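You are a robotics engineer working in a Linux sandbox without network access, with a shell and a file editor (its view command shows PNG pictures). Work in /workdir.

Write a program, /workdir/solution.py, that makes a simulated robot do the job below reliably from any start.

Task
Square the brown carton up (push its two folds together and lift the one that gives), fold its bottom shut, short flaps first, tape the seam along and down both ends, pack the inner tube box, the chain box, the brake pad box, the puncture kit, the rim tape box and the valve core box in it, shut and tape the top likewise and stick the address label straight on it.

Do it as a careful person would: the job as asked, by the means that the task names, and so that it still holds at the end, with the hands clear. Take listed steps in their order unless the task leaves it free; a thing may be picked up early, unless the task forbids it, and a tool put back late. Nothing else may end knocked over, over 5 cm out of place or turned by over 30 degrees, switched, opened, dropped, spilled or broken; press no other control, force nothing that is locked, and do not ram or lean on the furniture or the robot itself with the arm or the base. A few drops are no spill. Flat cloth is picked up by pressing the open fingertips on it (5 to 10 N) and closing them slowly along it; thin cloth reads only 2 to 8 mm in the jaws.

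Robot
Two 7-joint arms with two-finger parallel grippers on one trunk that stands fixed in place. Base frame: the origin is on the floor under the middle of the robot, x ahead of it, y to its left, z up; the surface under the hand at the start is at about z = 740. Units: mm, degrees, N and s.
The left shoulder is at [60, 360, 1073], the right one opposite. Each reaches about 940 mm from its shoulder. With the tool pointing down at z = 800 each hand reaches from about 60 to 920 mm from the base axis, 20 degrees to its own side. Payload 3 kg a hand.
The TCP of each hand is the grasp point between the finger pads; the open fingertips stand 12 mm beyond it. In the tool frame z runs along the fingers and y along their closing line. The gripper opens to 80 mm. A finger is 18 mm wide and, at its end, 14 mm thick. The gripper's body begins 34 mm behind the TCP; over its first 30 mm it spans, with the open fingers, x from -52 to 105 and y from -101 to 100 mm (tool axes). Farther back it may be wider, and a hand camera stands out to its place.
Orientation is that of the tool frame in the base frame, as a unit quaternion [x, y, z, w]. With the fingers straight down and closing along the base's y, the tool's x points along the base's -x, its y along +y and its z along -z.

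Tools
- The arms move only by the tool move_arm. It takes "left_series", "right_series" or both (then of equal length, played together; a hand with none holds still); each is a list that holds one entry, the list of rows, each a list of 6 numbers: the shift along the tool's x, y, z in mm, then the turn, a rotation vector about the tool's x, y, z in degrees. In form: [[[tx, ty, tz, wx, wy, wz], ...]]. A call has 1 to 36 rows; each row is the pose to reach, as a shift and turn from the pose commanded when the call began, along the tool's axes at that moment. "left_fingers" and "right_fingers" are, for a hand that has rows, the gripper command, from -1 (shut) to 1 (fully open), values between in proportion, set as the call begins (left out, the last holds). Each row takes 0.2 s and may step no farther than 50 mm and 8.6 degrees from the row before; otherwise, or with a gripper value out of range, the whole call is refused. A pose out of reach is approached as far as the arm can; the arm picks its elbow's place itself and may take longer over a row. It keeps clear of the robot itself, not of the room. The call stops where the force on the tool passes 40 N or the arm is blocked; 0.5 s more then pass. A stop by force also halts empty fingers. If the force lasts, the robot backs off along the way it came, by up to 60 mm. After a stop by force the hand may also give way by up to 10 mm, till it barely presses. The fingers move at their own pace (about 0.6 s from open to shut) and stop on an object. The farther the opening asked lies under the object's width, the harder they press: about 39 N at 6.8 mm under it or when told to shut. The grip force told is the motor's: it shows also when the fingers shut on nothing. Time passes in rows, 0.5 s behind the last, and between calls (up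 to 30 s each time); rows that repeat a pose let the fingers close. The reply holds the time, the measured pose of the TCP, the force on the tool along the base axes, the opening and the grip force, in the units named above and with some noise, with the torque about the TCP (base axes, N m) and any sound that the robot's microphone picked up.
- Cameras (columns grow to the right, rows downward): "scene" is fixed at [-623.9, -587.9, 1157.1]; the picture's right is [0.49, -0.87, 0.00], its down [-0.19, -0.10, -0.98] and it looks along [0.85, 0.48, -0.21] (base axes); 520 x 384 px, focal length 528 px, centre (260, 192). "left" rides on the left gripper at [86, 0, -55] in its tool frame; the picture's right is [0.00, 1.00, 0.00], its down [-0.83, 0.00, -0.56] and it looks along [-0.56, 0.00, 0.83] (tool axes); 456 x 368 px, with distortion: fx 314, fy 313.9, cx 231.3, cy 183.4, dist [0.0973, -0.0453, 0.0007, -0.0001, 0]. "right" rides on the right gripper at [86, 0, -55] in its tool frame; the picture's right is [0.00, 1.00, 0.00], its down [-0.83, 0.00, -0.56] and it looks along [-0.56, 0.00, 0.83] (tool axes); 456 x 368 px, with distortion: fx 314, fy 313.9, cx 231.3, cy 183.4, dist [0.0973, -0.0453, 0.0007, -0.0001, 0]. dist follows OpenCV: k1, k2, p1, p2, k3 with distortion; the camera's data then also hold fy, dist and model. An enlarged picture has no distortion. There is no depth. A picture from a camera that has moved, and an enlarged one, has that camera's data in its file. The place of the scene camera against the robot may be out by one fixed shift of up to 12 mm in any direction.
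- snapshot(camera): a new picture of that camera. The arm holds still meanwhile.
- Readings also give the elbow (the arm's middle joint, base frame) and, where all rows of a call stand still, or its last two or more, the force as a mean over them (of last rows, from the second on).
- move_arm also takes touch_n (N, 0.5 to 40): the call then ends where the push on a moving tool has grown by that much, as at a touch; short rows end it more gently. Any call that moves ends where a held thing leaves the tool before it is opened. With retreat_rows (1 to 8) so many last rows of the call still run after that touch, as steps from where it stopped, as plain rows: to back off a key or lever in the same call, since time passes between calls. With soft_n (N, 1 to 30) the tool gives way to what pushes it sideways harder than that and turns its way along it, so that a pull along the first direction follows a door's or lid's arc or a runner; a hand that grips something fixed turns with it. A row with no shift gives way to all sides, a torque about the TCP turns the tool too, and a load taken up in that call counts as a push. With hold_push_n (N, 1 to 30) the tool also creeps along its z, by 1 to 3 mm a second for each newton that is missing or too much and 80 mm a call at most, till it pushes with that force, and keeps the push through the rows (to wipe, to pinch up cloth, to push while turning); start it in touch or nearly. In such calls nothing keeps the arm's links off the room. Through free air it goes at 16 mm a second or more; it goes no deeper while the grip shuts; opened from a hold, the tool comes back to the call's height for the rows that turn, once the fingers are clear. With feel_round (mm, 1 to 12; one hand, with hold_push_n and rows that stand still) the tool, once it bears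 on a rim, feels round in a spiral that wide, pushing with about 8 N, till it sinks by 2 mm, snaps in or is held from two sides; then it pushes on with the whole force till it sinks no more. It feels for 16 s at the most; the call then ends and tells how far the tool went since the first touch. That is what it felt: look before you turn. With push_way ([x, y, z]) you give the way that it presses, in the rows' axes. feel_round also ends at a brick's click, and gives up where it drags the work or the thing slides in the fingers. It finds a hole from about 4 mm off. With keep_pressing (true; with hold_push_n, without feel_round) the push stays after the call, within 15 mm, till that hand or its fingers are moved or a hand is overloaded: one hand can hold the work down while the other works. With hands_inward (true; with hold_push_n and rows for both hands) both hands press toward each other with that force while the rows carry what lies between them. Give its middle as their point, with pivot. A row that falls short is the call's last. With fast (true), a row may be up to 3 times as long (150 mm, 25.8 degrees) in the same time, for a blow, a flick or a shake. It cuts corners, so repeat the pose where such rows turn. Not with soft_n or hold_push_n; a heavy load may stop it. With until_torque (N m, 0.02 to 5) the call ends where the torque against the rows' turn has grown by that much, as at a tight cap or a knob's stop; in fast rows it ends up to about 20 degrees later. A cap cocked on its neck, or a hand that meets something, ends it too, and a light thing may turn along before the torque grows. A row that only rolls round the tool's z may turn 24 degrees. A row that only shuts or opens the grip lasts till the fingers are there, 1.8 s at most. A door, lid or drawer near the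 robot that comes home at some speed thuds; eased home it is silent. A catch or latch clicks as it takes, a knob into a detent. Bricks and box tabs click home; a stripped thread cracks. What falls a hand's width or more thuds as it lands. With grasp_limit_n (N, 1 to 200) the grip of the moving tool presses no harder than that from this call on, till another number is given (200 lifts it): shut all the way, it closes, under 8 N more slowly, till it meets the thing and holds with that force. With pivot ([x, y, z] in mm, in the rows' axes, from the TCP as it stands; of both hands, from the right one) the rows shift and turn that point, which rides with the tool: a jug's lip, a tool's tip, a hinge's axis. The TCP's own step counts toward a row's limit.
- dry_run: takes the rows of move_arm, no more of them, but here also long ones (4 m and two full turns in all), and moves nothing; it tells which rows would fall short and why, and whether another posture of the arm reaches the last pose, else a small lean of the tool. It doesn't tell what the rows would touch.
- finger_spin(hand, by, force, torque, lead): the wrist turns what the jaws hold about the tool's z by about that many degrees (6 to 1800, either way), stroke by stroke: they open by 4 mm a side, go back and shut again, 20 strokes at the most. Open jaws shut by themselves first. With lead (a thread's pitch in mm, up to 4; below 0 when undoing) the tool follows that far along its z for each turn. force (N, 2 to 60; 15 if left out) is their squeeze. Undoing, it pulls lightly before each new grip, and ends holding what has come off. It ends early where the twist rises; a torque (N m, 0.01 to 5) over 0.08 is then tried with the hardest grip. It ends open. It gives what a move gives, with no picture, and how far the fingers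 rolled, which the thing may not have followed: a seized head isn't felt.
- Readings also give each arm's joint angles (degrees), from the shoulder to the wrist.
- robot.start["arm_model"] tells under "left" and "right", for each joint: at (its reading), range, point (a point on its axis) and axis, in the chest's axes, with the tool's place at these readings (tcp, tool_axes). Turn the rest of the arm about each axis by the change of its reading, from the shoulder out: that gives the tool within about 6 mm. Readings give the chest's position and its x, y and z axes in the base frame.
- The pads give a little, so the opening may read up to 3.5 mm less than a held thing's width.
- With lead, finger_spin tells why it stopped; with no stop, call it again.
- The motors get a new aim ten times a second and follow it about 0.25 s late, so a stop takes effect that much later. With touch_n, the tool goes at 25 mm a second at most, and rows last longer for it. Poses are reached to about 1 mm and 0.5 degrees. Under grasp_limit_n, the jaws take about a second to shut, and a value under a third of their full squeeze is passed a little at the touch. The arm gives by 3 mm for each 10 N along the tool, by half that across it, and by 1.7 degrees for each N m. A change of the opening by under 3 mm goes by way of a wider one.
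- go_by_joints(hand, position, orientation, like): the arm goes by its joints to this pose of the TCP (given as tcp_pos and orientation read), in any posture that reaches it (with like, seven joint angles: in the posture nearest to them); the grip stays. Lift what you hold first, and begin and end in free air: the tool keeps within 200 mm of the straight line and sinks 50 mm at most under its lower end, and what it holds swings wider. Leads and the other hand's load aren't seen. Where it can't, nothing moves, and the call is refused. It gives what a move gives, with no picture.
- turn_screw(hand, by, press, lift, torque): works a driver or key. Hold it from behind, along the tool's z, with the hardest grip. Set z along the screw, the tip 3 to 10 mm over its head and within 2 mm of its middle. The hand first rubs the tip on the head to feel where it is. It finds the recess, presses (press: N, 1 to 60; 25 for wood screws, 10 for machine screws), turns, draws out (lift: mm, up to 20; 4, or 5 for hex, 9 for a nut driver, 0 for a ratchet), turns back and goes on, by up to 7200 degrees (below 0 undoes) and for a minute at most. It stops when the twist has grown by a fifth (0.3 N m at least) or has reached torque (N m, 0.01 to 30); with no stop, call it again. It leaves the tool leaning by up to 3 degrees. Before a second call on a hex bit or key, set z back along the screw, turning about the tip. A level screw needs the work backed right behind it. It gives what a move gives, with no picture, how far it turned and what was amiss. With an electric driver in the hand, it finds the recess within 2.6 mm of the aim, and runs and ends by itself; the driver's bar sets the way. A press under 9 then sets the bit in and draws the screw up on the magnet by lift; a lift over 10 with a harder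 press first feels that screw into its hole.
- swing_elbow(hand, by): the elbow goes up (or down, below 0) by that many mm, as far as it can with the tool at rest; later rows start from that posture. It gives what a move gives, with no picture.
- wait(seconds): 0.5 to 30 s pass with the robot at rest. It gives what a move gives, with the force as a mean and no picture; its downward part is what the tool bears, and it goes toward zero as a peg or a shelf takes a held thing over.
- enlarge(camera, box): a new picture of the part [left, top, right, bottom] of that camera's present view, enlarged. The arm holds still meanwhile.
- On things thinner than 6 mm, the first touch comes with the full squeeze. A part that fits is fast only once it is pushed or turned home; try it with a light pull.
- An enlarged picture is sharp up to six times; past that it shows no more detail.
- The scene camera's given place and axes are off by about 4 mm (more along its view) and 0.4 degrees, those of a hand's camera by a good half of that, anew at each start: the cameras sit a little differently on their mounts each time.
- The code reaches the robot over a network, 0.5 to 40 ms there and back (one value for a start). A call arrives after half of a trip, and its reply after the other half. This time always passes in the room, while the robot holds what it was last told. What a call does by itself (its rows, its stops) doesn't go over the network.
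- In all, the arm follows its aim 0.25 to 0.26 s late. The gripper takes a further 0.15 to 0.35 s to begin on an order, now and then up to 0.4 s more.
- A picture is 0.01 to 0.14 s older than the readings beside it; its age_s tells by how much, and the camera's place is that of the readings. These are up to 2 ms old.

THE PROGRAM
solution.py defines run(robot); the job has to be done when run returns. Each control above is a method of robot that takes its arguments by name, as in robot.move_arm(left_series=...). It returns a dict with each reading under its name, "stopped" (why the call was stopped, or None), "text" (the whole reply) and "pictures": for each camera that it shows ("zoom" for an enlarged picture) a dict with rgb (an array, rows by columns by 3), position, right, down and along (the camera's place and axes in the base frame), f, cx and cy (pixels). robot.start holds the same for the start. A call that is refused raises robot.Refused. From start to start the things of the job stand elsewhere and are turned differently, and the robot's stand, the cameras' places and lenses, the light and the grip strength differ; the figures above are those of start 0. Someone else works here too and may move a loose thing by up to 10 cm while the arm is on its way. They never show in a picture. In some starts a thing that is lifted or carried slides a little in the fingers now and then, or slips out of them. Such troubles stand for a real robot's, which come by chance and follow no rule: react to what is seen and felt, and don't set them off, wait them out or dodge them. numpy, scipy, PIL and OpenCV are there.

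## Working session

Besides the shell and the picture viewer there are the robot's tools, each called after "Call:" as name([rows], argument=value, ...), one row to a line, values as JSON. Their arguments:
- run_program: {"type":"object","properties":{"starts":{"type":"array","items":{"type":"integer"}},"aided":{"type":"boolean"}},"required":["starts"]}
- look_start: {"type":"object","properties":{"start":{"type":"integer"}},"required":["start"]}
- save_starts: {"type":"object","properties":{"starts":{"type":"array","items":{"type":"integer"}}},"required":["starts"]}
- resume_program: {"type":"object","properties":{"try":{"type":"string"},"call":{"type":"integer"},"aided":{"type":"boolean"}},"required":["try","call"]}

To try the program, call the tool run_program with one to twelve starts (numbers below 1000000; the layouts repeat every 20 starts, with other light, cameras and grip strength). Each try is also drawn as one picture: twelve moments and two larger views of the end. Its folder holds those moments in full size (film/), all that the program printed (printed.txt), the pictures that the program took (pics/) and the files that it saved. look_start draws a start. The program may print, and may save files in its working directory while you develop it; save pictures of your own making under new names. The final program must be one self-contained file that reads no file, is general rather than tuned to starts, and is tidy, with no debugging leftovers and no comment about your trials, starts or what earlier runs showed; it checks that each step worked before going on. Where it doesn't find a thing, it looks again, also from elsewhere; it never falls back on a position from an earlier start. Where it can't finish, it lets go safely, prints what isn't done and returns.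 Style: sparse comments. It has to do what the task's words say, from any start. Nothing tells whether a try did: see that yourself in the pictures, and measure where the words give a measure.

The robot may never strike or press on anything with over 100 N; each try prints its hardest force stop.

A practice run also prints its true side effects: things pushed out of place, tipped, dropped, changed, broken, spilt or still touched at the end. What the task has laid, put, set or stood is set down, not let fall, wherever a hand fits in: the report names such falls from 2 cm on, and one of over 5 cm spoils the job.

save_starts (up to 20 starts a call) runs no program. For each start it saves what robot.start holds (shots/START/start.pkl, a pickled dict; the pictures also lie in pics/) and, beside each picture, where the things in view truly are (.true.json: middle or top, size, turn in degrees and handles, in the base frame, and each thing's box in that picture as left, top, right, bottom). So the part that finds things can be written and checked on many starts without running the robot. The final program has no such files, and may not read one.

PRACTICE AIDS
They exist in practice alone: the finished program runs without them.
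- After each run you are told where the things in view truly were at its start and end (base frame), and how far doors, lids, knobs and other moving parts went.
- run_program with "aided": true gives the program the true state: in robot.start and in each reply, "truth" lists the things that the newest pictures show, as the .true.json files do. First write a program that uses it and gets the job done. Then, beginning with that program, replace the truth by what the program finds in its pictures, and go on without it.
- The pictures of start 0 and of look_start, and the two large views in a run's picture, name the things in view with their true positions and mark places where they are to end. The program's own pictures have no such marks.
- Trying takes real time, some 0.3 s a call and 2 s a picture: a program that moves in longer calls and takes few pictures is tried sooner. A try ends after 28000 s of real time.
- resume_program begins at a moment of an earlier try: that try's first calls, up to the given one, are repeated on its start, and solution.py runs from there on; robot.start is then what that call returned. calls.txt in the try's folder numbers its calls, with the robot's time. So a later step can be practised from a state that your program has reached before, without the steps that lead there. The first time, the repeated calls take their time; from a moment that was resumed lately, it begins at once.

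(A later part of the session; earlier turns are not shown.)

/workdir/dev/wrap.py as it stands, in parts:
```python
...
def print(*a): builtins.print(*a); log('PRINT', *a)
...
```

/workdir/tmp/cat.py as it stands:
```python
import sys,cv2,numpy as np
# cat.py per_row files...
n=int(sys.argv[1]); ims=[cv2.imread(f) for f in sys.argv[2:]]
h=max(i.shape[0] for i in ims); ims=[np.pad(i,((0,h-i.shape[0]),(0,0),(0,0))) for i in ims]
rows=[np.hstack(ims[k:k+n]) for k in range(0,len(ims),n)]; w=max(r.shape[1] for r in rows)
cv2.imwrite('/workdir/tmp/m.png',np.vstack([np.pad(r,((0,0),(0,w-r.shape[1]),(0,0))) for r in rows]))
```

```bash
cd /workdir; cat runs/093_start452/printed.txt | cut -c1-220; cat dev/wrap.py | head -120; awk '$1+0>=86 && $1+0<=170' runs/093_start452/log.txt | cut -c1-170 | head -100
```

```text
tape the bottom: the tape gun has turned in the fingers
tape the bottom: stopped in row 18 (right hand): the held thing left the tool; the commanded pose is now the measured one
tape the bottom: stopped in row 3 (right hand): the force on the tool passed its limit at 40 N (the readings are from after the stop); the commanded pose is now the measured one
tape the bottom: the right hand fell short of a pose
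tape the bottom: the tape does not run along the seam and down both ends

# ================= dev wrapper
import sys, pickle, base64, time, builtins, traceback
np.set_printoptions(precision=1, suppress=True, linewidth=200)
_log = open('log.txt', 'w')
def print(*a): builtins.print(*a); log('PRINT', *a)
def log(*a): builtins.print(*a, file=_log, flush=True)
class Proxy:
    def __init__(s, r, n=0, start=None):
        s.r, s.n, s.Refused, s.truth, s.t = r, n, r.Refused, {}, 0
        s.start = {**(start or {}), **r.start}
    def __getattr__(s, name):
        def call(**k):
            rep = getattr(s.r, name)(**k); s.n += 1; s.t = rep.get('time_s', s.t)
            if name in ('snapshot', 'enlarge'):
                for t in rep.get('truth') or []: s.truth[t['name']] = t; t['n'] = s.n
            elif name != 'dry_run' and (VERBOSE or rep.get('stopped')):
                log('    %d %s %.0fs' % (s.n, name[:4], s.t), *['%s %s F%s g%.0f%s %s' % (h[0], np.round(rep[h + '_tcp_pos']).astype(int), vec(*rep[h + '_ft_force']), rep[h + '_finger_gap'], ' T%s' % np.round(100 * vec(*rep[h + '_torque']) @ Rotation.from_quat(rep[h + '_orientation']).as_matrix()).astype(int) if h == 'right' and 18 < rep[h + '_finger_gap'] < 25 else '', np.round(rep[h + '_joint angles']).astype(int).tolist() if VERBOSE > 1 or rep.get('stopped') or name != 'move_arm' or len(k.get(h + '_series', [[]])[0]) > 9 else '') for h in HANDS if VERBOSE > 1 or rep.get('stopped') or h + '_series' in k or k.get('hand') == h], str(rep.get('stopped') or '')[:150])
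            if name == 'dry_run' and 'every row' not in rep['text']: log('    %d DRY' % s.n, rep['text'][:260])
            if name == 'move_arm' and not rep.get('stopped'):
                t = [l for l in rep['text'].split('\n') if 'short' in l or 'reach' in l]
                if t: log('    %d TEXT' % s.n, ' '.join(t)[:300])
            snd = [l for l in rep.get('text', '').split('\n') if 'sound' in l.lower() or 'heard' in l.lower()]
            if snd and set(snd[0][7:].split(', ')) != {'rip'}: log('    %d SOUND' % s.n, snd)
            return rep
        return call
def true_carton(px):
    T = px.truth; o = []
    if 'brown carton' in T:
        t = T['brown carton']; o.append('C%s y%s t%s' % (t['centre'], t['yaw'], t['tilt']))
    for n, t in sorted(T.items()):
        if 'now' in t and t['n'] >= px.n - 1: o.append('%s=%g' % (''.join(w[0] for w in n.split()[2:]), t['now']))
    return ' '.join(o)
def shot(px, tag, views, parts):
    ims = []
    for v in views:
        im = v.rgb.copy()
        if parts is not None:
            for p in outline_points(v, parts)[3]: cv2.circle(im, (int(round(p[0])), int(round(p[1]))), 1, (255, 0, 255), -1)
        ims.append(im)
    cv2.imwrite('v%03d_%s.png' % (px.n, tag), np.hstack(ims)[:, :, ::-1])
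    pickle.dump([(v.picture, v.tool, v.gap_, v.hidden) for v in views], open('v%03d_%s.pkl' % (px.n, tag), 'wb'))
_vi = View.__init__
def _vi2(s, picture, tool, gap, hidden=()):
    _vi(s, picture, tool, gap, hidden); s.picture, s.tool, s.gap_, s.hidden = picture, tool, gap, hidden
View.__init__ = _vi2
def terr(px, name, xy, yaw, per=180):
    t = px.truth.get(name)
    return '' if not t else 'err %s %.1f' % (np.array(xy) - t['centre'][:2], wrap(yaw - t['yaw'], per))
def hook(px):
    g = globals()
    def wrapf(name, model, extra):
        f = g[name]
        def w(views, *a, **k):
            t0 = time.process_time(); p = f(views, *a, **k)
            log('  %d %s' % (px.n, name), a[0] if a and isinstance(a[0], str) else '', None if p is None else vec(*p), '' if p is None and name != 'find_carton' else extra(p, *a), '%.1fs' % (time.process_time() - t0))
            if len(views) < 4 or p is None or name == 'find_flat': shot(px, name[5:], views, None if p is None else model(p, *a))
            return p
        g[name] = w
    def flat_err(p, *a):
        t = px.truth.get('brown carton'); return terr(px, 'brown carton', p[:2], p[2] - 90, 360)
    def carton_err(p, *a):
        t = px.truth.get('brown carton')
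        if not t or p is None: return true_carton(px)
        d = (vec(*t['centre'][:2], 0) - vec(*p[:2], 0)) @ rot(Z, p[2])
        return 'err [%.1f %.1f] %.1f | ' % (d[0] - 0 * sin(p[3]), abs(d[1]) - 76.75, wrap(p[2] - t['yaw'], 180)) + true_carton(px)
    wrapf('find_flat', lambda p, *a: flat_model(p), flat_err)
    wrapf('find_tube', lambda p, *a: tube_model(p), lambda p, *a: flat_err(p) + ' ' + true_carton(px))
    wrapf('find_carton', lambda p, rim, *a: carton_model(rim)(p), carton_err)
    wrapf('find_gun', lambda p, *a: gun_model(p), lambda p, *a: terr(px, 'red tape gun', apply(gun_pose(p), (-140, 48, 0))[:2], p[2]))
    wrapf('find_label', lambda p, near=None, z=LABEL_Z: rigid(LABEL, z=z)(p), lambda p, *a: terr(px, 'address label', p[:2], p[2] - 90))
    wrapf('find_box', lambda p, n, *a: box_model(p[3:])(p), lambda p, n, *a: terr(px, n, p[:2], p[2], 90 if 'rim' in n else 180))
    plan = Job.best_place
    def plan2(s, *a, **k):
        t0 = time.process_time(); r = plan(s, *a, **k); log('  plan', place_of(r), 'cost %.1f' % LASTC[0], '%.1fs' % (time.process_time() - t0)); return r
    Job.best_place = plan2
    ft = g['fit']
    def fit2(sights, guess, spread, *a):
        r = ft(sights, guess, spread, *a)
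        if sys._getframe(1).f_code.co_name == 'square': log('  hover', r[0] - guess, 'share %.2f' % r[1]); shot(px, 'hover', [s[0] for s in sights], flat_model(r[0]))
        return r
    g['fit'] = fit2
    tc = g['tape_contrast']
    def tc2(vs, c, rim):
        r = tc(vs, c, rim); log('  %d tape_contrast %.2f' % (px.n, r)); shot(px, 'ends', vs, None); pickle.dump((c, rim), open('v%03d_endspose.pkl' % px.n, 'wb')); return r
    g['tape_contrast'] = tc2
    ci = g['colours_inside']
    def ci2(v, c):
        r = ci(v, c); log('  %d inside' % px.n, *['%s=%d' % kv for kv in r.items()]); shot(px, 'inside', [v], None); return r
    g['colours_inside'] = ci2
    rg = Roller.go
    def rg2(s, *a, **k):
        rg(s, *a, **k); log('  R %d' % px.n, '%.0f,%.0f t%d n%.0f F%.1f,%.1f g%.1f' % (*s.at, s.tilt, s.normal, *s.push, s.pried), 'SNAP' * s.bot.heard('snap') + '~' * s.bot.heard('rip'))
    Roller.go = rg2
    dr = Job.droop
    def dr2(s):
        r = dr(s); t = px.truth.get('red tape gun'); log('  G droop %.1f' % r, t and t['tilt'], 'grip', s.bot.reply['right_grasp_force'], s.handle); return r
    Job.droop = dr2
    ch = g['choose']
    def ch2(*a):
        r = ch(*a); LASTC[0] = r[0]
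        if not isinstance(r[1], (tuple, list)) or isinstance(r[1][0], (int, float)): log('  choose', r)
        return r
    g['choose'] = ch2
LASTC = [0]
def run(robot):
    ck = pickle.loads(base64.b64decode(RESUME)) if RESUME else None
    px = Proxy(robot, ck['n'] if ck else 0, ck and ck['start']); hook(px)
    job = Job(px); first = 0
    if ck:
        job.__dict__.update(ck['job']); job.bot.__dict__.update(ck['bot']); first = ck['i']
        if job.gun is not None and len(job.gun) == 3: job.gun = vec(*job.gun, 0, 0)
    try:
        if 'experiment' in globals(): return experiment(job, px)
        for i, (name, step) in enumerate(job.steps()):
            if i < first: continue
            if i > LAST: break
            pickle.dump({'n': px.n, 'i': i, 'start': {k: px.start[k] for k in ('arm_model', 'chest position')},
                         'job': {k: v for k, v in job.__dict__.items() if k != 'bot'},
                         'bot': {k: getattr(job.bot, k) for k in ('aim', 'above')}}, open('ck%02d.pkl' % i, 'wb'))
    86 go_b 151s r [ 408 -302 1067] F[-0.8  0.2 -0.2] g50 [50, -48, -35, 156, -36, 65, 40] 
    87 move 153s r [ 407 -302  879] F[-0.4  0.3  0.3] g50  
  88 find_gun  [ 573.9 -338.4   -1.3    0.     0. ]  0.2s
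    89 move 154s r [ 406 -301  882] F[0.1 0.3 0. ] g50  
  90 find_gun  [ 574.  -338.5   -1.3    0.     0. ]  0.2s
    91 move 155s r [ 397 -300  816] F[-0.4  0.3  0.9] g50  
    92 move 158s r [ 398 -301  772] F[ 0.2  0.2 -0.2] g50  
    93 move 159s r [ 398 -301  773] F[-0.1  0.6  0.2] g30  
    94 move 160s r [ 412 -303  773] F[-0.2 -0.6  0.3] g30  
    95 move 162s r [ 412 -302  774] F[0.4 1.6 4.5] g22 T[-31   4   4]  
    97 move 168s r [ 411 -303 1073] F[-0.3  0.  -4.7] g22 T[ 6 11  7] [4, -2, 2, 122, 5, 108, 7] 
    98 move 172s r [ 732 -100 1154] F[-0.1  0.5 -4.5] g22 T[ 4 -3  9] [2, 42, 4, 66, 75, 101, 70] 
    99 move 175s l [ 478 -111 1032] F[-0.6 -0.4 -1.1] g80 [35, 16, 15, 103, -5, 61, -109] 
    100 move 176s l [ 477 -112 1013] F[-0.2 -0.1  0. ] g80  
    101 move 177s l [ 477 -112  975] F[-0.3  0.5 -0.2] g80  
    102 move 178s l [ 477 -112  965] F[0.9 1.2 1.7] g60  
    103 move 180s l [ 477 -113  956] F[-1.8  0.2  3. ] g48  
    104 move 181s l [ 477 -113  948] F[-2.1 -0.5  6.1] g38  
    105 move 183s l [ 478 -114  931] F[0.2 0.2 9.6] g34  
    107 move 184s r [ 731  -99 1219] F[ 1.2  1.2 -3.5] g22 T[  5 -12   8]  
    108 move 186s l [ 476 -113 1057] F[-0.5 -0.4 -0.7] g34  
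    109 move 189s l [ 536   74 1135] F[-1.  -0.8 -0.5] g34 [26, -1, 4, 111, 2, 70, -60] 
    110 move 195s r [ 406 -300 1071] F[-0.3  0.2 -4.6] g22 T[ 9 25 -6] [7, -40, 5, 157, -2, 56, 13] 
    111 move 199s l [ 537   74 1134] F[ 0.2 -0.2  0. ] g34 [26, -1, 4, 111, 2, 70, -60] r [ 406 -299  826] F[ 0.1 -0.5 -0.1] g0 [-13, 3, 15, 165, -46, 7, 49] stopped in r
    111 SOUND ['heard: thud']
    112 move 202s r [ 401 -296 1060] F[-0.8  1.2 -0.8] g0 [5, -40, 8, 159, 0, 55, 13] 
    113 move 202s l [ 537   75 1156] F[ 0.5 -1.1  0. ] g34  
    114 move 206s l [ 534   73 1143] F[ 0.6 -0.4  0. ] g80 [26, -2, 4, 110, 2, 71, -60] r [ 537 -256 1144] F[-0.6 -0.3  0.1] g80 [22, -13, -10, 122, -1, 70, -77] 
  116 find_carton  [535.1 -91.5  20.4   1.7  87.9  89.2  50.9  50.3]  0.7s
    117 move 208s l [ 535   74 1135] F[-0.6 -0.3 -0.1] g80  
    118 move 211s r [ 406 -301 1037] F[ 0.8 -0.6 -0.4] g50 [5, -38, 7, 161, -1, 49, 12] 
    119 move 212s r [ 406 -301 1067] F[ 0.  -0.5  0.2] g50  
    120 go_b 214s r [ 405 -300 1067] F[ 0.8 -0.3 -0.3] g50 [47, -46, -32, 156, -33, 64, 38] 
    121 move 216s r [ 406 -301  883] F[ 0.4 -0.1  0.8] g50  
  122 find_gun  [ 571.1 -388.    -5.1    0.     0. ]  0.2s
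    123 move 218s r [ 405 -338 1042] F[ 0.1 -0.6 -0.3] g50  
    124 move 220s r [ 405 -341  878] F[ 0.   0.2 -0.2] g50  
  125 find_gun  [ 571.9 -388.2   -5.1    0.     0. ]  0.1s
    126 move 222s l [ 536   73 1136] F[-1.   0.3 -0.6] g80  
    127 move 223s r [ 408 -340  881] F[ 0.8  0.8 -0.1] g50  
  128 find_gun  [ 571.5 -388.1   -5.     0.     0. ]  0.2s
    129 move 224s r [ 408 -341  882] F[-0.6  0.8 -1.2] g50  
  130 find_gun  [ 571.3 -388.2   -5.1    0.     0. ]  0.2s
    131 move 226s r [ 472 -320 1033] F[ 0.1 -0.1 -0.4] g60  
    132 move 228s r [ 471 -323  831] F[-0.8 -0.9  0.3] g60  
    133 move 230s l [ 536   73 1136] F[-0.8  0.5  0.9] g80 [26, -1, 4, 111, 2, 70, -60] r [ 472 -323  806] F[ 0.4 -0.2  0.8] g60 [53, 18, -41, 151, 37, 19, -16] stopped i
    134 move 231s l [ 536   73 1136] F[ 0.5 -0.3  0.5] g80 [26, -1, 4, 111, 2, 70, -60] r [ 472 -322  806] F[-0.2 -0.3  1.8] g60 [53, 18, -41, 151, 37, 19, -16] stopped i
    135 move 234s r [ 472 -322 1061] F[ 0.1 -1.   0.1] g60 [55, -33, -46, 143, -26, 64, 31] 
    136 move 234s l [ 536   73 1156] F[-0.5 -1.4 -0.7] g80  
    137 move 238s l [ 535   74 1144] F[-0.4 -0.3  0.9] g80 [26, -2, 5, 110, 2, 71, -60] r [ 535 -256 1144] F[-0.7  0.4  0.5] g80 [87, -35, -62, 121, -30, 78, -54] 
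    138 go_b 241s r [ 535 -256 1144] F[ 0.  -0.1 -0.5] g80 [12, -13, 0, 123, 2, 70, -79] 
  140 find_carton  [535.1 -91.6  20.5   1.7  87.9  89.2  50.9  50.7]  0.3s
    141 move 242s l [ 536   74 1136] F[-0.5  0.1  0.9] g80  
    142 move 246s r [ 408 -341 1044] F[0.5 0.6 0.8] g50 [-7, -39, 15, 160, -4, 52, 13] 
    143 move 246s r [ 406 -340 1074] F[ 0.4  0.1 -0.2] g50  
    144 go_b 249s r [ 407 -341 1074] F[-0.7  0.   0.6] g50 [43, -46, -30, 154, -38, 70, 40] 
    145 move 250s r [ 406 -340  881] F[-0.1  0.2 -0.1] g50  
  146 find_gun  [ 572.1 -387.8   -4.9    0.     0. ]  0.1s
    147 move 251s r [ 408 -341  880] F[-0.1  0.2 -0.8] g50  
  148 find_gun  [ 572.  -387.8   -5.     0.     0. ]  0.1s
    149 move 253s r [ 407 -341  882] F[-0.3 -0.1 -0.4] g50  
  150 find_gun  [ 572.3 -387.9   -4.9    0.     0. ]  0.2s
    151 move 254s r [ 407 -341  881] F[ 0.3  0.2 -1. ] g50  
  152 find_gun  [ 572.1 -387.9   -5.     0.     0. ]  0.2s
    153 move 256s r [ 473 -323 1031] F[ 0.9 -0.3 -0.3] g60  
    154 move 258s r [ 474 -322  831] F[-0.9 -0.2  0.6] g60  
    155 move 260s l [ 535   74 1136] F[-0.5 -0.5  0.7] g80 [26, -2, 5, 111, 2, 70, -60] r [ 474 -323  806] F[-0.6 -0.3  0.5] g60 [55, 19, -42, 150, 39, 20, -18] stopped i
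    156 move 262s r [ 474 -322  806] F[ 2.3 -1.5  9.6] g60  
    157 move 265s r [ 470 -280  806] F[ 1.7 -4.4  9.8] g60 [58, 18, -40, 150, 37, 19, -14] 
    158 move 266s r [ 468 -279  851] F[-0.2 -0.1  0.8] g60  
    159 move 268s r [ 408 -303 1036] F[ 0.4 -0.4  0. ] g50  
    160 move 270s r [ 407 -302  881] F[-0.3  0.4  0.2] g50  
  161 find_gun  [ 574.4 -339.2   -0.2    0.     0. ]  0.1s
    162 move 271s r [ 407 -306  880] F[-0.6 -0.8  0.9] g50  
  163 find_gun  [ 574.2 -339.    -0.1    0.     0. ]  0.2s
    164 move 272s r [ 398 -306  816] F[-0.2  0.  -0.3] g50  
    165 move 274s r [ 398 -305  772] F[ 0.3 -0.9  0.4] g50  
    166 move 276s r [ 397 -304  771] F[-0.3  0.5 -0.9] g30  
    167 move 277s r [ 411 -304  771] F[-0.2  0.3 -1. ] g30  
    168 move 279s r [ 412 -303  773] F[1.1 0.2 4.7] g22 T[-25  -2   8]  
    170 move 284s r [ 410 -305 1072] F[ 0.1  0.1 -4.3] g22 T[ 5 11  7] [1, -2, 5, 122, 5, 108, 5] 
```

View /workdir/runs/093_start452/film.png

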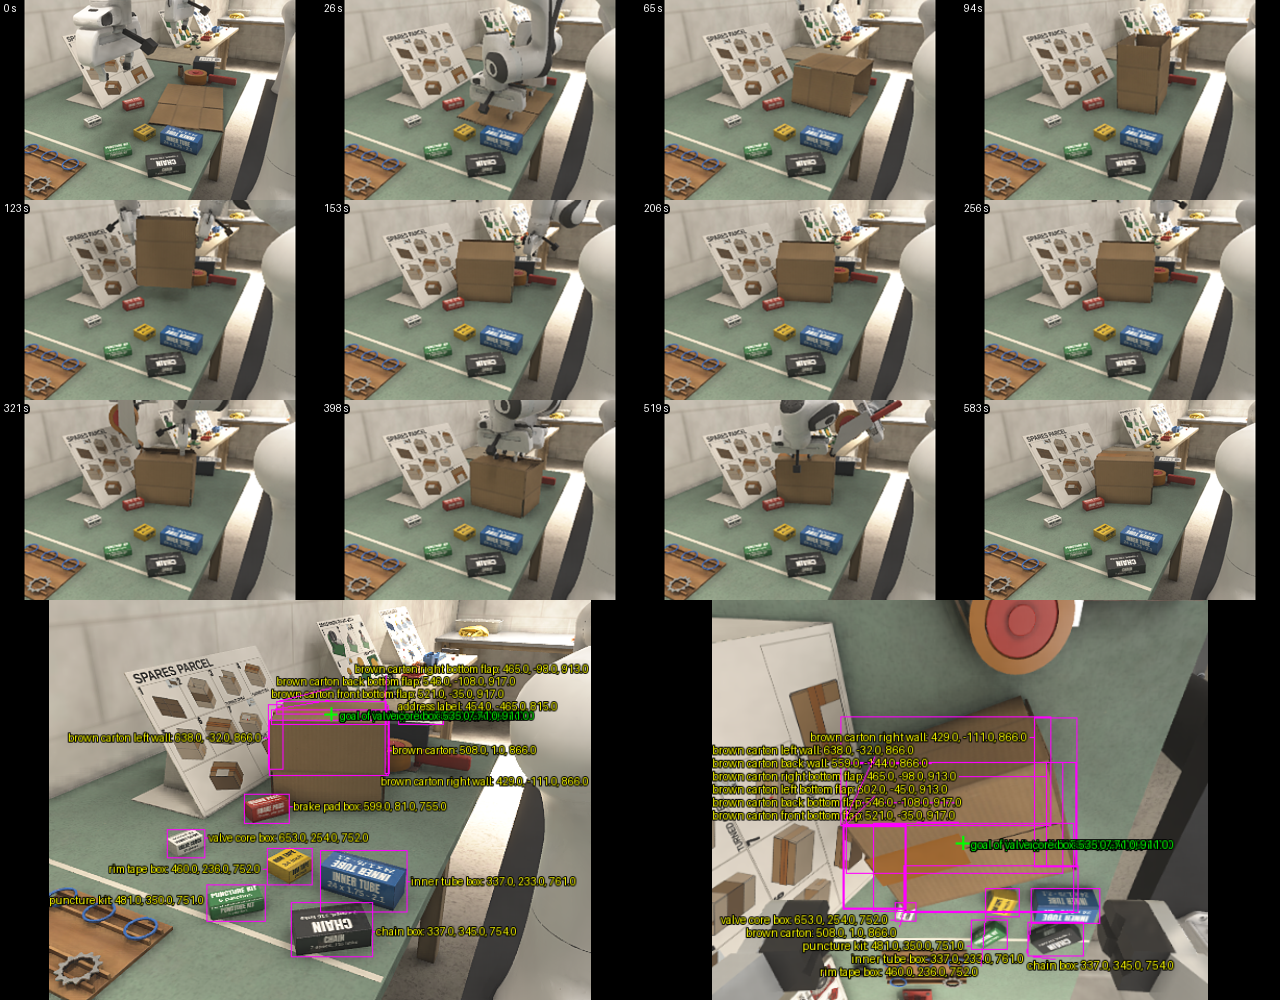

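```bash
cd /workdir; grep -n "droop" runs/093_start452/log.txt; awk '/^ +170 move/{f=1} f' runs/093_start452/log.txt | grep -v "^ *[0-9]* move.* r .* g2[0-9] T.*  $" | cut -c1-200 | awk 'BEGIN{ORS=""} /^  R /{print $2":"$3,$4,$6,$7,$8" | "; next} {print "\n"$0"\n"}' | grep -v '^$' | head -150
```

```text
265:  G droop 0.8 None grip 40.6 [ 57.8   0.2 -17. ]
424:  G droop -0.1 None grip 40.8 [ 57.2   0.2 -16.5]
    170 move 284s r [ 410 -305 1072] F[ 0.1  0.1 -4.3] g22 T[ 5 11  7] [1, -2, 5, 122, 5, 108, 5] 
    171 move 288s r [ 733  -93 1156] F[ 0.3 -0.1 -3.4] g22 T[-2 -2  7] [0, 43, 7, 64, 74, 101, 70] 
    172 move 291s l [ 481 -112 1031] F[ 0.5  0.7 -0.2] g80 [34, 17, 16, 103, -5, 61, -108] 
    173 move 292s l [ 479 -111 1012] F[-0.5  0.4  0. ] g80  
    174 move 293s l [ 479 -112  964] F[1.2 0.1 1.7] g80  
    175 move 294s l [ 478 -113  960] F[-0.2 -1.7  2. ] g74  
    176 move 295s l [ 479 -112  952] F[-0.3 -1.   1.9] g63  
    177 move 296s l [ 478 -112  944] F[-0.8 -0.7  2.8] g55  
    178 move 298s l [ 479 -115  937] F[-2.7 -1.3 18.7] g51  
  G droop 0.8 None grip 40.6 [ 57.8   0.2 -17. ]
180:150,30 t0 F0.1,0.4 g0.0  | 181:142,-43 t0 F-0.1,0.9 g0.0  | 182:131,-43 t0 F-0.3,-0.4 g0.0  | 183:128,-43 t0 F0.6,0.7 g0.0  | 184:125,-43 t0 F3.1,1.1 g0.0  | 185:122,-43 t0 F4.4,-0.4 g0.0 ~ | 186:122,-35 t0 F4.5,0.3 g0.0 ~ | 187:122,-27 t0 F4.6,-0.2 g0.0  | 188:122,-19 t0 F4.3,0.1 g0.0  | 189:122,-11 t0 F4.5,-0.0 g0.0 ~ | 190:122,-3 t0 F4.5,0.5 g0.0  | 191:121,1 t0 F4.9,2.0 g0.0  | 192:119,5 t0 F3.1,2.7 g0.0  | 193:116,7 t0 F4.0,0.2 g0.0  | 194:115,11 t0 F2.6,0.6 g0.0  | 195:111,14 t0 F2.8,1.8 g0.0  | 196:108,16 t0 F5.1,-0.6 g0.0  | 197:108,20 t0 F5.0,-2.8 g0.0  | 198:109,24 t0 F5.7,-0.8 g0.0  | 199:111,28 t0 F4.5,0.6 g0.0  | 200:110,32 t0 F4.7,0.6 g0.0  | 201:109,36 t0 F3.4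,3.0 g0.0  | 202:106,39 t0 F0.7,2.6 g0.0  | 203:102,39 t0 F0.5,3.0 g0.0  | 204:93,38 t0 F0.6,5.3 g0.0  | 205:84,37 t0 F0.9,6.4 g0.0  | 206:75,36 t0 F1.3,6.8 g0.0  | 
    207 move 330s l [531 -23 974] F[0.9 0.6 1. ] g51 [22, 11, 19, 128, 85, 18, -108] 
    208 move 332s l [531 -22 933] F[-0.3  0.6 11.5] g50  
209:40,36 t0 F0.3,0.5 g0.0  | 
    210 move 337s r [ 541  -92 1124] F[ 6.5  0.6 -4.8] g23 T[ -5 -17 -96] [-1, 8, 9, 119, 75, 93, 40] 
210:-0,34 t10 F6.3,-0.6 g0.7  | 
    211 move 339s r [ 464 -118 1115] F[-0.3  1.3 -4.7] g22 T[ 5 20 10] [-2, -4, 7, 135, 76, 94, 22] 
211:-35,31 t25 F0.4,-0.4 g-0.1  | 
    212 move 342s r [ 392 -145 1093] F[ 0.2  1.7 -3.9] g22 T[-3 25 13] [-4, -15, 5, 151, 77, 96, 0] 
212:-65,28 t42 F0.5,0.1 g-0.1  | 
    213 move 345s r [ 339 -165 1064] F[ 0.4  3.5 -4.3] g22 T[-10  45   3] [-5, -19, 2, 161, 75, 98, -20] 
    213 SOUND ['heard: snap']
213:-90,25 t56 F1.7,0.0 g-0.1 SNAP | 214:-95,22 t56 F1.7,-0.1 g-0.1  | 215:-100,19 t56 F2.1,2.7 g-0.1  | 216:-105,17 t56 F1.4,5.5 g-0.1  | 217:-110,17 t56 F1.8,4.6 g-0.1  | 218:-115,17 t56 F1.9,5.0 g-0.2  | 219:-120,17 t56 F1.5,5.1 g-0.2  | 220:-125,17 t56 F1.2,5.6 g-0.2  | 221:-130,18 t56 F2.1,3.4 g0.1  | 222:-135,16 t56 F2.9,3.8 g0.0  | 223:-140,15 t56 F2.6,4.6 g0.0  | 224:-150,10 t56 F2.4,9.9 g0.2  | 225:-150,-10 t56 F-11.0,26.3 g2.7  | 226:-141,-10 t56 F-10.3,25.6 g2.7  | 
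    227 move 358s r [ 286 -184 1034] F[-0.3  3.7 33.7] g26  
PRINT tape the bottom: the right hand fell short of a pose
    228 move 361s r [ 297 -168 1212] F[-0.4 -0.2 -4.3] g25 [-4, -47, -2, 161, 76, 105, 8] 
    229 move 363s l [ 526  -10 1059] F[ 0.5  0.3 -0.5] g50  
    230 move 365s l [ 534   74 1135] F[ 1.6 -1.1  0.3] g50  
    231 move 366s r [ 296 -168 1212] F[-0.5 -0.1 -4.2] g26  
    232 go_b 368s r [ 297 -169 1212] F[ 0.   0.  -4.2] g25 [-40, -53, 23, 160, 86, 129, 4] 
    233 move 372s r [ 407 -301 1070] F[-0.1 -0.2 -4.9] g25 [-54, -72, 54, 153, 51, 80, -31] 
    234 move 376s r [ 406 -300  820] F[ 1.   0.1 -4.6] g22 T[ 5 22 -1] [-65, -64, 102, 160, 94, 54, -42] 
    236 move 380s l [ 535   74 1135] F[ 0.8  0.  -0.7] g50 [14, -2, 17, 111, 2, 69, -60] r [ 407 -302  782] F[ 0.1  0.1 -3.9] g22 T[10 22 -2] [-70, -66, 110, 157, 103, 51, -46] stopped in row 12 (righ
    237 move 382s r [ 407 -302  782] F[-0.6  0.3  0.1] g55  
    238 move 383s r [ 409 -302  891] F[ 1.  -0.5 -1. ] g55  
    239 move 387s l [ 535   74 1144] F[0.4 0.3 0.1] g80 [14, -2, 17, 110, 2, 71, -60] r [ 534 -256 1145] F[-0.4 -0.1 -0.5] g80 [-62, -34, 61, 121, 32, 79, -103] 
    240 go_b 390s r [ 535 -257 1144] F[0.1 0.5 0. ] g80 [12, -13, 0, 123, 2, 70, -79] 
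  242 find_carton  [428.6 -52.9  -5.6   2.2  87.9  89.2  56.5  23.4]  1.1s
    243 move 394s l [ 439   57 1034] F[0.2 0.1 0.6] g60  r [ 418 -164 1036] F[-0.3 -0.3 -0.8] g60  
    244 move 395s l [439  56 975] F[1.5 0.  0. ] g60  r [ 417 -165  974] F[ 0.5 -0.4 -0.9] g60  
    245 move 398s l [432 -22 936] F[0.1 1.9 3.6] g60 [22, 7, 22, 135, 13, 32, -62] r [425 -90 940] F[-0.1 -1.3  9.8] g60 [39, -6, -7, 152, 81, 32, -124] 
    246 move 399s l [432 -22 934] F[-0.4  1.3  4.4] g60  r [425 -89 936] F[-0.1 -1.   9.3] g60  
    247 move 401s l [436  28 984] F[0.6 0.2 0.8] g60  r [ 419 -134  979] F[0.1 0.3 0.1] g60  
    248 move 404s l [ 430  110 1145] F[0.4 0.8 0.6] g80 [15, -22, 16, 130, 8, 71, -63] r [ 431 -217 1147] F[ 1.  -0.3 -0.6] g80 [13, -30, 6, 137, 4, 72, -73] 
  250 find_carton  [430.1 -37.6  -5.7   3.2  87.9  89.2  55.   39.9]  1.0s
    251 move 406s l [ 429  128 1135] F[0.1 0.  0.5] g80  
    252 move 409s r [ 406 -302 1036] F[0.8 0.2 0.6] g50 [-9, -40, 21, 161, 11, 51, 3] 
    253 move 410s r [ 406 -302 1066] F[ 0.3  0.1 -0.2] g50  
    254 go_b 412s r [ 407 -302 1067] F[ 0.4 -0.1 -1.2] g50 [46, -46, -32, 156, -33, 64, 38] 
    255 move 414s r [ 406 -303  881] F[-0.4 -0.1 -0.1] g50  
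  256 find_gun  [ 578.2 -337.1   -0.7    0.     0. ]  0.1s
    257 move 415s r [ 412 -302  880] F[-0.1 -0.2 -0.2] g50  
  258 find_gun  [ 578.3 -337.2   -0.7    0.     0. ]  0.2s
  plan [534. -88.  18.] cost 20.1 0.8s
    259 move 420s l [ 573  -51 1033] F[0.9 0.7 0.6] g80 [20, 31, 21, 80, -2, 83, -145] r [ 286  -21 1034] F[0.7 0.3 0.8] g80 [64, -24, -3, 151, -20, 49, 80] 
    260 move 422s l [573 -52 909] F[ 0.3 -0.3  1. ] g80  r [288 -20 908] F[-0.4 -0.1  0.5] g80  
    261 move 423s l [556 -51 908] F[ 7.   0.  -0.9] g80  r [307 -23 908] F[-6.4  0.1  1.7] g80  
    262 move 424s l [556 -49 909] F[13.5 -1.2 -0.9] g80  r [307 -24 908] F[-13.4   1.6   2.6] g80  
    263 move 428s l [654 -46 916] F[10.2  3.3 -1. ] g80 [20, 47, 17, 71, -1, 72, -129] r [ 416 -125  913] F[-10.4  -3.2  -0.6] g80 [51, -7, -21, 159, -23, 15, 34] 
    264 move 428s l [654 -46 917] F[10.6  3.3 -0.4] g80  r [ 417 -125  913] F[-10.8  -3.4  -1.4] g80  
    265 move 430s l [654 -46 910] F[11.5  3.9  1.3] g80  r [ 417 -125  908] F[-8.6 -3.2  3. ] g80  
    266 move 431s l [672 -42 908] F[ 0.8 -0.4 -0.4] g80  r [ 397 -131  908] F[-0.2  0.3 -0.5] g80  
    267 move 434s l [ 534   77 1144] F[ 0.1 -0.4 -0.2] g80 [19, -2, 11, 111, 2, 71, -60] r [ 534 -254 1144] F[-0.3 -0.5 -0.9] g80 [76, -26, -56, 122, -20, 74, -61] 
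    268 go_b 437s r [ 534 -253 1144] F[-0.6 -0.3 -0.1] g80 [13, -14, -1, 123, 2, 70, -78] 
  270 find_carton  [533.3 -87.1  19.7   1.6  87.9  89.2  54.4  39.8]  0.2s
    271 move 438s l [ 534   77 1136] F[0.3 1.2 0. ] g80  
    272 move 441s r [ 410 -302 1037] F[ 0.3 -0.5 -0.3] g50 [-2, -38, 14, 160, 4, 50, 8] 
    273 move 442s r [ 411 -301 1067] F[-1.8  0.4 -0.4] g50  
    274 go_b 444s r [ 410 -302 1067] F[ 0.5 -0.1 -0.1] g50 [33, -41, -20, 156, -23, 58, 28] 
    275 move 446s r [ 410 -302  881] F[-1.3 -0.1 -0.8] g50  
  276 find_gun  [ 578.4 -337.8   -0.8    0.     0. ]  0.1s
    277 move 447s r [ 411 -303  881] F[-0.5 -0.1 -0.9] g50  
  278 find_gun  [ 578.4 -337.1   -0.7    0.     0. ]  0.1s
    279 move 448s r [ 402 -301  816] F[-0.4  1.3  0.6] g50  
    280 move 450s r [ 402 -303  771] F[-0.2 -1.   0. ] g50  
    281 move 452s r [ 402 -303  771] F[-0.3  0.4  0.4] g30  
    282 move 453s r [ 416 -302  772] F[-1.2  0.1 -0.5] g30  
    285 move 460s r [ 416 -304 1072] F[ 0.1 -0.6 -3.7] g22 T[8 8 7] [-12, -2, 18, 120, 5, 108, 5] 
    286 move 464s r [ 729  -92 1155] F[ 0.2 -0.1 -4.7] g22 T[ 1  0 12] [-8, 43, 21, 67, 65, 95, 71] 
    287 move 467s l [ 474 -106 1032] F[0.1 0.1 0.6] g80 [28, 16, 22, 104, -7, 61, -108] 
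    288 move 468s l [ 474 -107 1012] F[ 0.  -0.4  0.3] g80  
    289 move 468s l [ 475 -107  980] F[-1.1  0.   1.1] g80  
    290 move 470s l [ 475 -107  966] F[0.6 0.  2.1] g54  
    291 move 471s l [ 475 -107  958] F[-0.8 -0.3  3.8] g41  
    292 move 472s l [ 475 -107  947] F[ 1.  -1.3  7.8] g31  
    293 move 474s l [ 476 -108  930] F[ 1.3  1.1 10.3] g27  
  G droop -0.1 None grip 40.8 [ 57.2   0.2 -16.5]
295:150,30 t0 F-0.1,-0.5 g0.0  | 296:142,-43 t0 F-0.1,-0.2 g0.0  | 297:131,-43 t0 F-0.1,0.2 g0.0  | 298:128,-43 t0 F0.1,0.2 g0.0  | 299:125,-43 t0 F0.7,0.2 g0.0  | 300:122,-43 t0 F2.6,-0.3 g0.0  | 301:119,-43 t0 F4.5,0.6 g0.0 ~ | 302:119,-35 t0 F4.2,0.1 g0.0 ~ | 303:119,-27 t0 F4.7,-0.7 g0.0  | 304:119,-19 t0 F5.0,0.9 g0.0  | 305:119,-11 t0 F3.3,-0.7 g0.0 ~ | 306:118,-3 t0 F5.3,-0.4 g0.0  | 307:119,1 t0 F5.0,1.7 g0.0  | 308:118,5 t0 F3.1,4.4 g0.0 ~ | 309:115,8 t0 F3.8,1.6 g0.0  | 310:112,11 t0 F3.0,3.4 g0.0  | 311:109,13 t0 F0.7,5.2 g0.0  | 312:105,14 t0 F0.7,4.5 g0.0  | 313:101,14 t0 F-0.3,-0.7 g0.0  | 314:92,11 t0 F0.8,6.6 g0.0 ~ | 315:83,11 t0 F1.0,9.1 g0.0  | 316:74,11 t0 F0.7,7.3 g0.0  | 
    317 move 501s l [528 -18 974] F[ 0.1 -0.5  0.2] g27 [18, 10, 22, 129, 84, 18, -109] 
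    318 move 504s l [529 -19 933] F[-1.4  0.2 12.9] g50  
319:40,11 t0 F1.0,8.7 g0.0 ~ | 
    320 move 508s r [ 538  -88 1104] F[ 0.1 -0.1  4.6] g22 T[-2  1 13] [-14, 10, 23, 120, 75, 90, 39] 
320:0,11 t10 F0.1,8.8 g0.0 ~ | 
    321 move 511s r [ 462 -116 1098] F[0.3 1.2 4.4] g22 T[ -4  -2 -26] [-16, -3, 21, 137, 78, 94, 18] 
321:-35,11 t25 F0.3,8.4 g0.0  | 
    322 move 513s r [ 391 -141 1078] F[0.  0.1 0.1] g22 T[  0  -4 -25] [-17, -13, 18, 151, 79, 98, -3] 
322:-65,11 t42 F0.3,4.6 g0.0  | 
    323 move 516s r [ 335 -161 1049] F[-0.3  0.9  2.8] g22 T[ -1 -10 -73] [-17, -18, 15, 162, 77, 100, -24] 
323:-90,9 t56 F0.3,7.4 g0.0  | 324:-95,10 t56 F-0.5,6.5 g0.0  | 
    325 SOUND ['heard: snap']
325:-100,10 t56 F-0.1,5.4 g0.0 SNAP | 326:-105,10 t56 F0.7,6.0 g0.0  | 327:-110,11 t56 F0.4,3.8 g0.0  | 328:-115,9 t56 F-0.9,5.7 g0.0  | 329:-120,8 t56 F-1.2,0.5 g0.0  | 330:-123,4 t56 F-3.9,6.5 g0.0  | 331:-133,-2 t56 F-0.1,0.4 g0.0  | 332:-133,-22 t56 F0.1,-0.1 g0.0  | 333:-124,-22 t56 F-6.2,2.1 g0.0  | 334:-124,-29 t56 F-5.0,1.8 g0.0  | 335:-124,-36 t56 F-5.1,2.0 g0.0  | 336:-123,-43 t56 F-6.5,2.1 g0.0  | 337:-124,-50 t56 F-4.2,1.6 g0.0  | 338:-123,-57 t56 F-5.7,1.4 g0.0  | 339:-124,-57 t48 F-4.0,-0.7 g0.0  | 340:-123,-57 t44 F-4.3,-0.5 g0.0  | 341:-122,-57 t40 F-5.4,1.0 g0.0  | 342:-123,-57 t36 F-7.0,7.3 g0.0  | 343:-125,-57 t32 F-7.8,10.3 g0.0  | 344:-127,-57 t28 F-7.8,13.0 g0.0  | 345:-152,-57 t28 F0.1,-0.5 g0.0  | 
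    346 move 544s r [ 354 -155 1170] F[ 0.4  0.2 -3.7] g22 T[ 7 -1 16] [-17, -30, 13, 152, 77, 108, 32] 
346:-165,83 t20 F-0.2,0.3 g0.0  | 
    347 move 545s l [ 528  -18 1007] F[-0.2 -0.2 -1.4] g50  
    348 move 547s l [ 534   76 1135] F[ 0.7  0.1 -0.3] g50  
    349 move 553s r [ 413 -303 1071] F[ 0.1  0.7 -4.4] g22 T[ 6 23 -4] [-24, -46, 34, 156, 23, 59, -8] 
    350 move 557s r [ 412 -302  822] F[ 1.3  0.1 -3.9] g22 T[ 7 20 -4] [-110, -7, 124, 167, 0, 2, 14] 
    352 move 561s l [ 534   76 1135] F[-0.2 -0.7  0.9] g50 [13, -2, 18, 112, 2, 69, -60] r [ 410 -303  774] F[ 0.6 -0.9 -3.4] g22 T[11 21 -1] [-147, -17, 160, 165, 1, -8, 14] stopped in row 13 (right 
    353 move 563s r [ 410 -302  774] F[-0.5 -0.3  0.6] g55  
    354 move 565s r [ 412 -303  883] F[ 0.1  0.  -1.3] g55  
    355 move 569s l [ 658  -10 1100] F[0.4 0.4 0.5] g80 [16, 31, 22, 73, -9, 79, -112] r [ 407 -164 1101] F[ 0.1  0.  -0.2] g80 [-96, 44, 134, 142, -32, 72, 25] 
    356 go_b 571s l [ 658  -10 1100] F[-0.4  0.4 -0.4] g80 [30, 29, 2, 73, 1, 78, -117] 
    357 go_b 576s r [ 408 -164 1100] F[ 0.9  0.4 -0.5] g80 [29, -29, 0, 144, 0, 63, -3] 
  359 tape_contrast -0.02
PRINT tape the bottom: the tape does not run along the seam and down both ends
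    360 move 577s r [ 408 -165 1120] F[ 0.2 -0.1 -0.5] g80  
    361 move 578s l [ 658   -8 1120] F[ 0.7  0.3 -0.1] g80  
    362 move 581s l [ 534   77 1144] F[ 0.1 -0.2  0.6] g80 [32, -2, -2, 111, 2, 71, -60] r [ 532 -252 1144] F[ 0.1 -0.3 -0.2] g80 [34, -14, -20, 122, -4, 71, -74] 
    363 go_b 582s r [ 533 -252 1144] F[-0.5 -0.1  0.1] g80 [13, -14, -1, 123, 2, 70, -78] 
  365 find_carton  [533.3 -72.3  22.4   2.5  89.9  90.   87.4  82.7]  0.4s
FAILED Failed(Failed('the tape does not run along the seam and down both ends')) [('attempt', 2117)]
    left [ 534.4   76.9 1144.1] aim [ 533.3   77.9 1144.2] [ 32.  -2.  -2. 110.   2.  71. -60.]
    right [ 533.4 -251.9 1143.9] aim [ 533.4 -251.9 1143.9] [ 13. -14.  -1. 123.   2.  70. -78.]
end 
```

```bash
cd /workdir; ls runs/093_start452/pics | sed -n '1,200p' | tr '\n' ' '; python3 tmp/cat.py 1 runs/093_start452/v242_carton.png runs/093_start452/v359_ends.png
```

```text
000_left.json 000_left.png 000_right.json 000_right.png 000_scene.json 000_scene.png 002_left.json 002_left.png 003_right.json 003_right.png 005_left.json 005_left.png 006_right.json 006_right.png 009_left.json 009_left.png 011_left.json 011_left.png 014_left.json 014_left.png 015_right.json 015_right.png 027_left.json 027_left.png 028_right.json 028_right.png 032_left.json 032_left.png 033_right.json 033_right.png 049_left.json 049_left.png 050_right.json 050_right.png 068_left.json 068_left.png 069_right.json 069_right.png 077_left.json 077_left.png 078_right.json 078_right.png 091_left.json 091_left.png 092_right.json 092_right.png 100_left.json 100_left.png 101_right.json 101_right.png 109_right.json 109_right.png 111_right.json 111_right.png 118_right.json 118_right.png 130_right.json 130_right.png 141_left.json 141_left.png 142_right.json 142_right.png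 148_right.json 148_right.png 152_right.json 152_right.png 155_right.json 155_right.png 157_right.json 157_right.png 167_left.json 167_left.png 168_right.json 168_right.png 175_right.json 175_right.png 177_right.json 177_right.png 179_right.json 179_right.png 181_right.json 181_right.png 191_right.json 191_right.png 194_right.json 194_right.png 200_right.json 200_right.png 211_right.json 211_right.png 278_left.json 278_left.png 279_right.json 279_right.png 287_left.json 287_left.png 288_right.json 288_right.png 294_right.json 294_right.png 296_right.json 296_right.png 308_left.json 308_left.png 309_right.json 309_right.png 316_right.json 316_right.png 318_right.json 318_right.png 324_right.json 324_right.png 335_right.json 335_right.png 403_left.json 403_left.png 404_right.json 404_right.png 409_left.json 409_left.png 410_right.json 410_right.png 411_scene.json 411_scene.png 412_left.json 412_left.png 413_right.json 413_right.png 
```

```bash
cd /workdir; ls runs/093_start452/film; python3 - <<'E'
import cv2,numpy as np,glob
d='/workdir/runs/093_start452/'
fs=[d+'pics/%s_right.png'%k for k in ('118','130','200','211')]
ims=[cv2.imread(f) for f in fs]
f=sorted(glob.glob(d+'film/*'))
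print(f)
big=cv2.imread(f[8]); print(big.shape)
big=cv2.resize(big[:220,150:450],(912,668),interpolation=cv2.INTER_CUBIC)
top=np.vstack([np.hstack(ims[:2]),np.hstack(ims[2:])])
cv2.imwrite('/workdir/tmp/m.png',np.hstack([top,np.pad(big,((0,68),(0,0),(0,0)))])[:, :1700])
E
```

```text
00_0s.png
01_26s.png
02_65s.png
03_94s.png
04_123s.png
05_153s.png
06_206s.png
07_256s.png
08_321s.png
09_398s.png
10_519s.png
11_583s.png
['/workdir/runs/093_start452/film/00_0s.png', '/workdir/runs/093_start452/film/01_26s.png', '/workdir/runs/093_start452/film/02_65s.png', '/workdir/runs/093_start452/film/03_94s.png', '/workdir/runs/093_start452/film/04_123s.png', '/workdir/runs/093_start452/film/05_153s.png', '/workdir/runs/093_start452/film/06_206s.png', '/workdir/runs/093_start452/film/07_256s.png', '/workdir/runs/093_start452/film/08_321s.png', '/workdir/runs/093_start452/film/09_398s.png', '/workdir/runs/093_start452/film/10_519s.png', '/workdir/runs/093_start452/film/11_583s.png']
(400, 640, 3)
```

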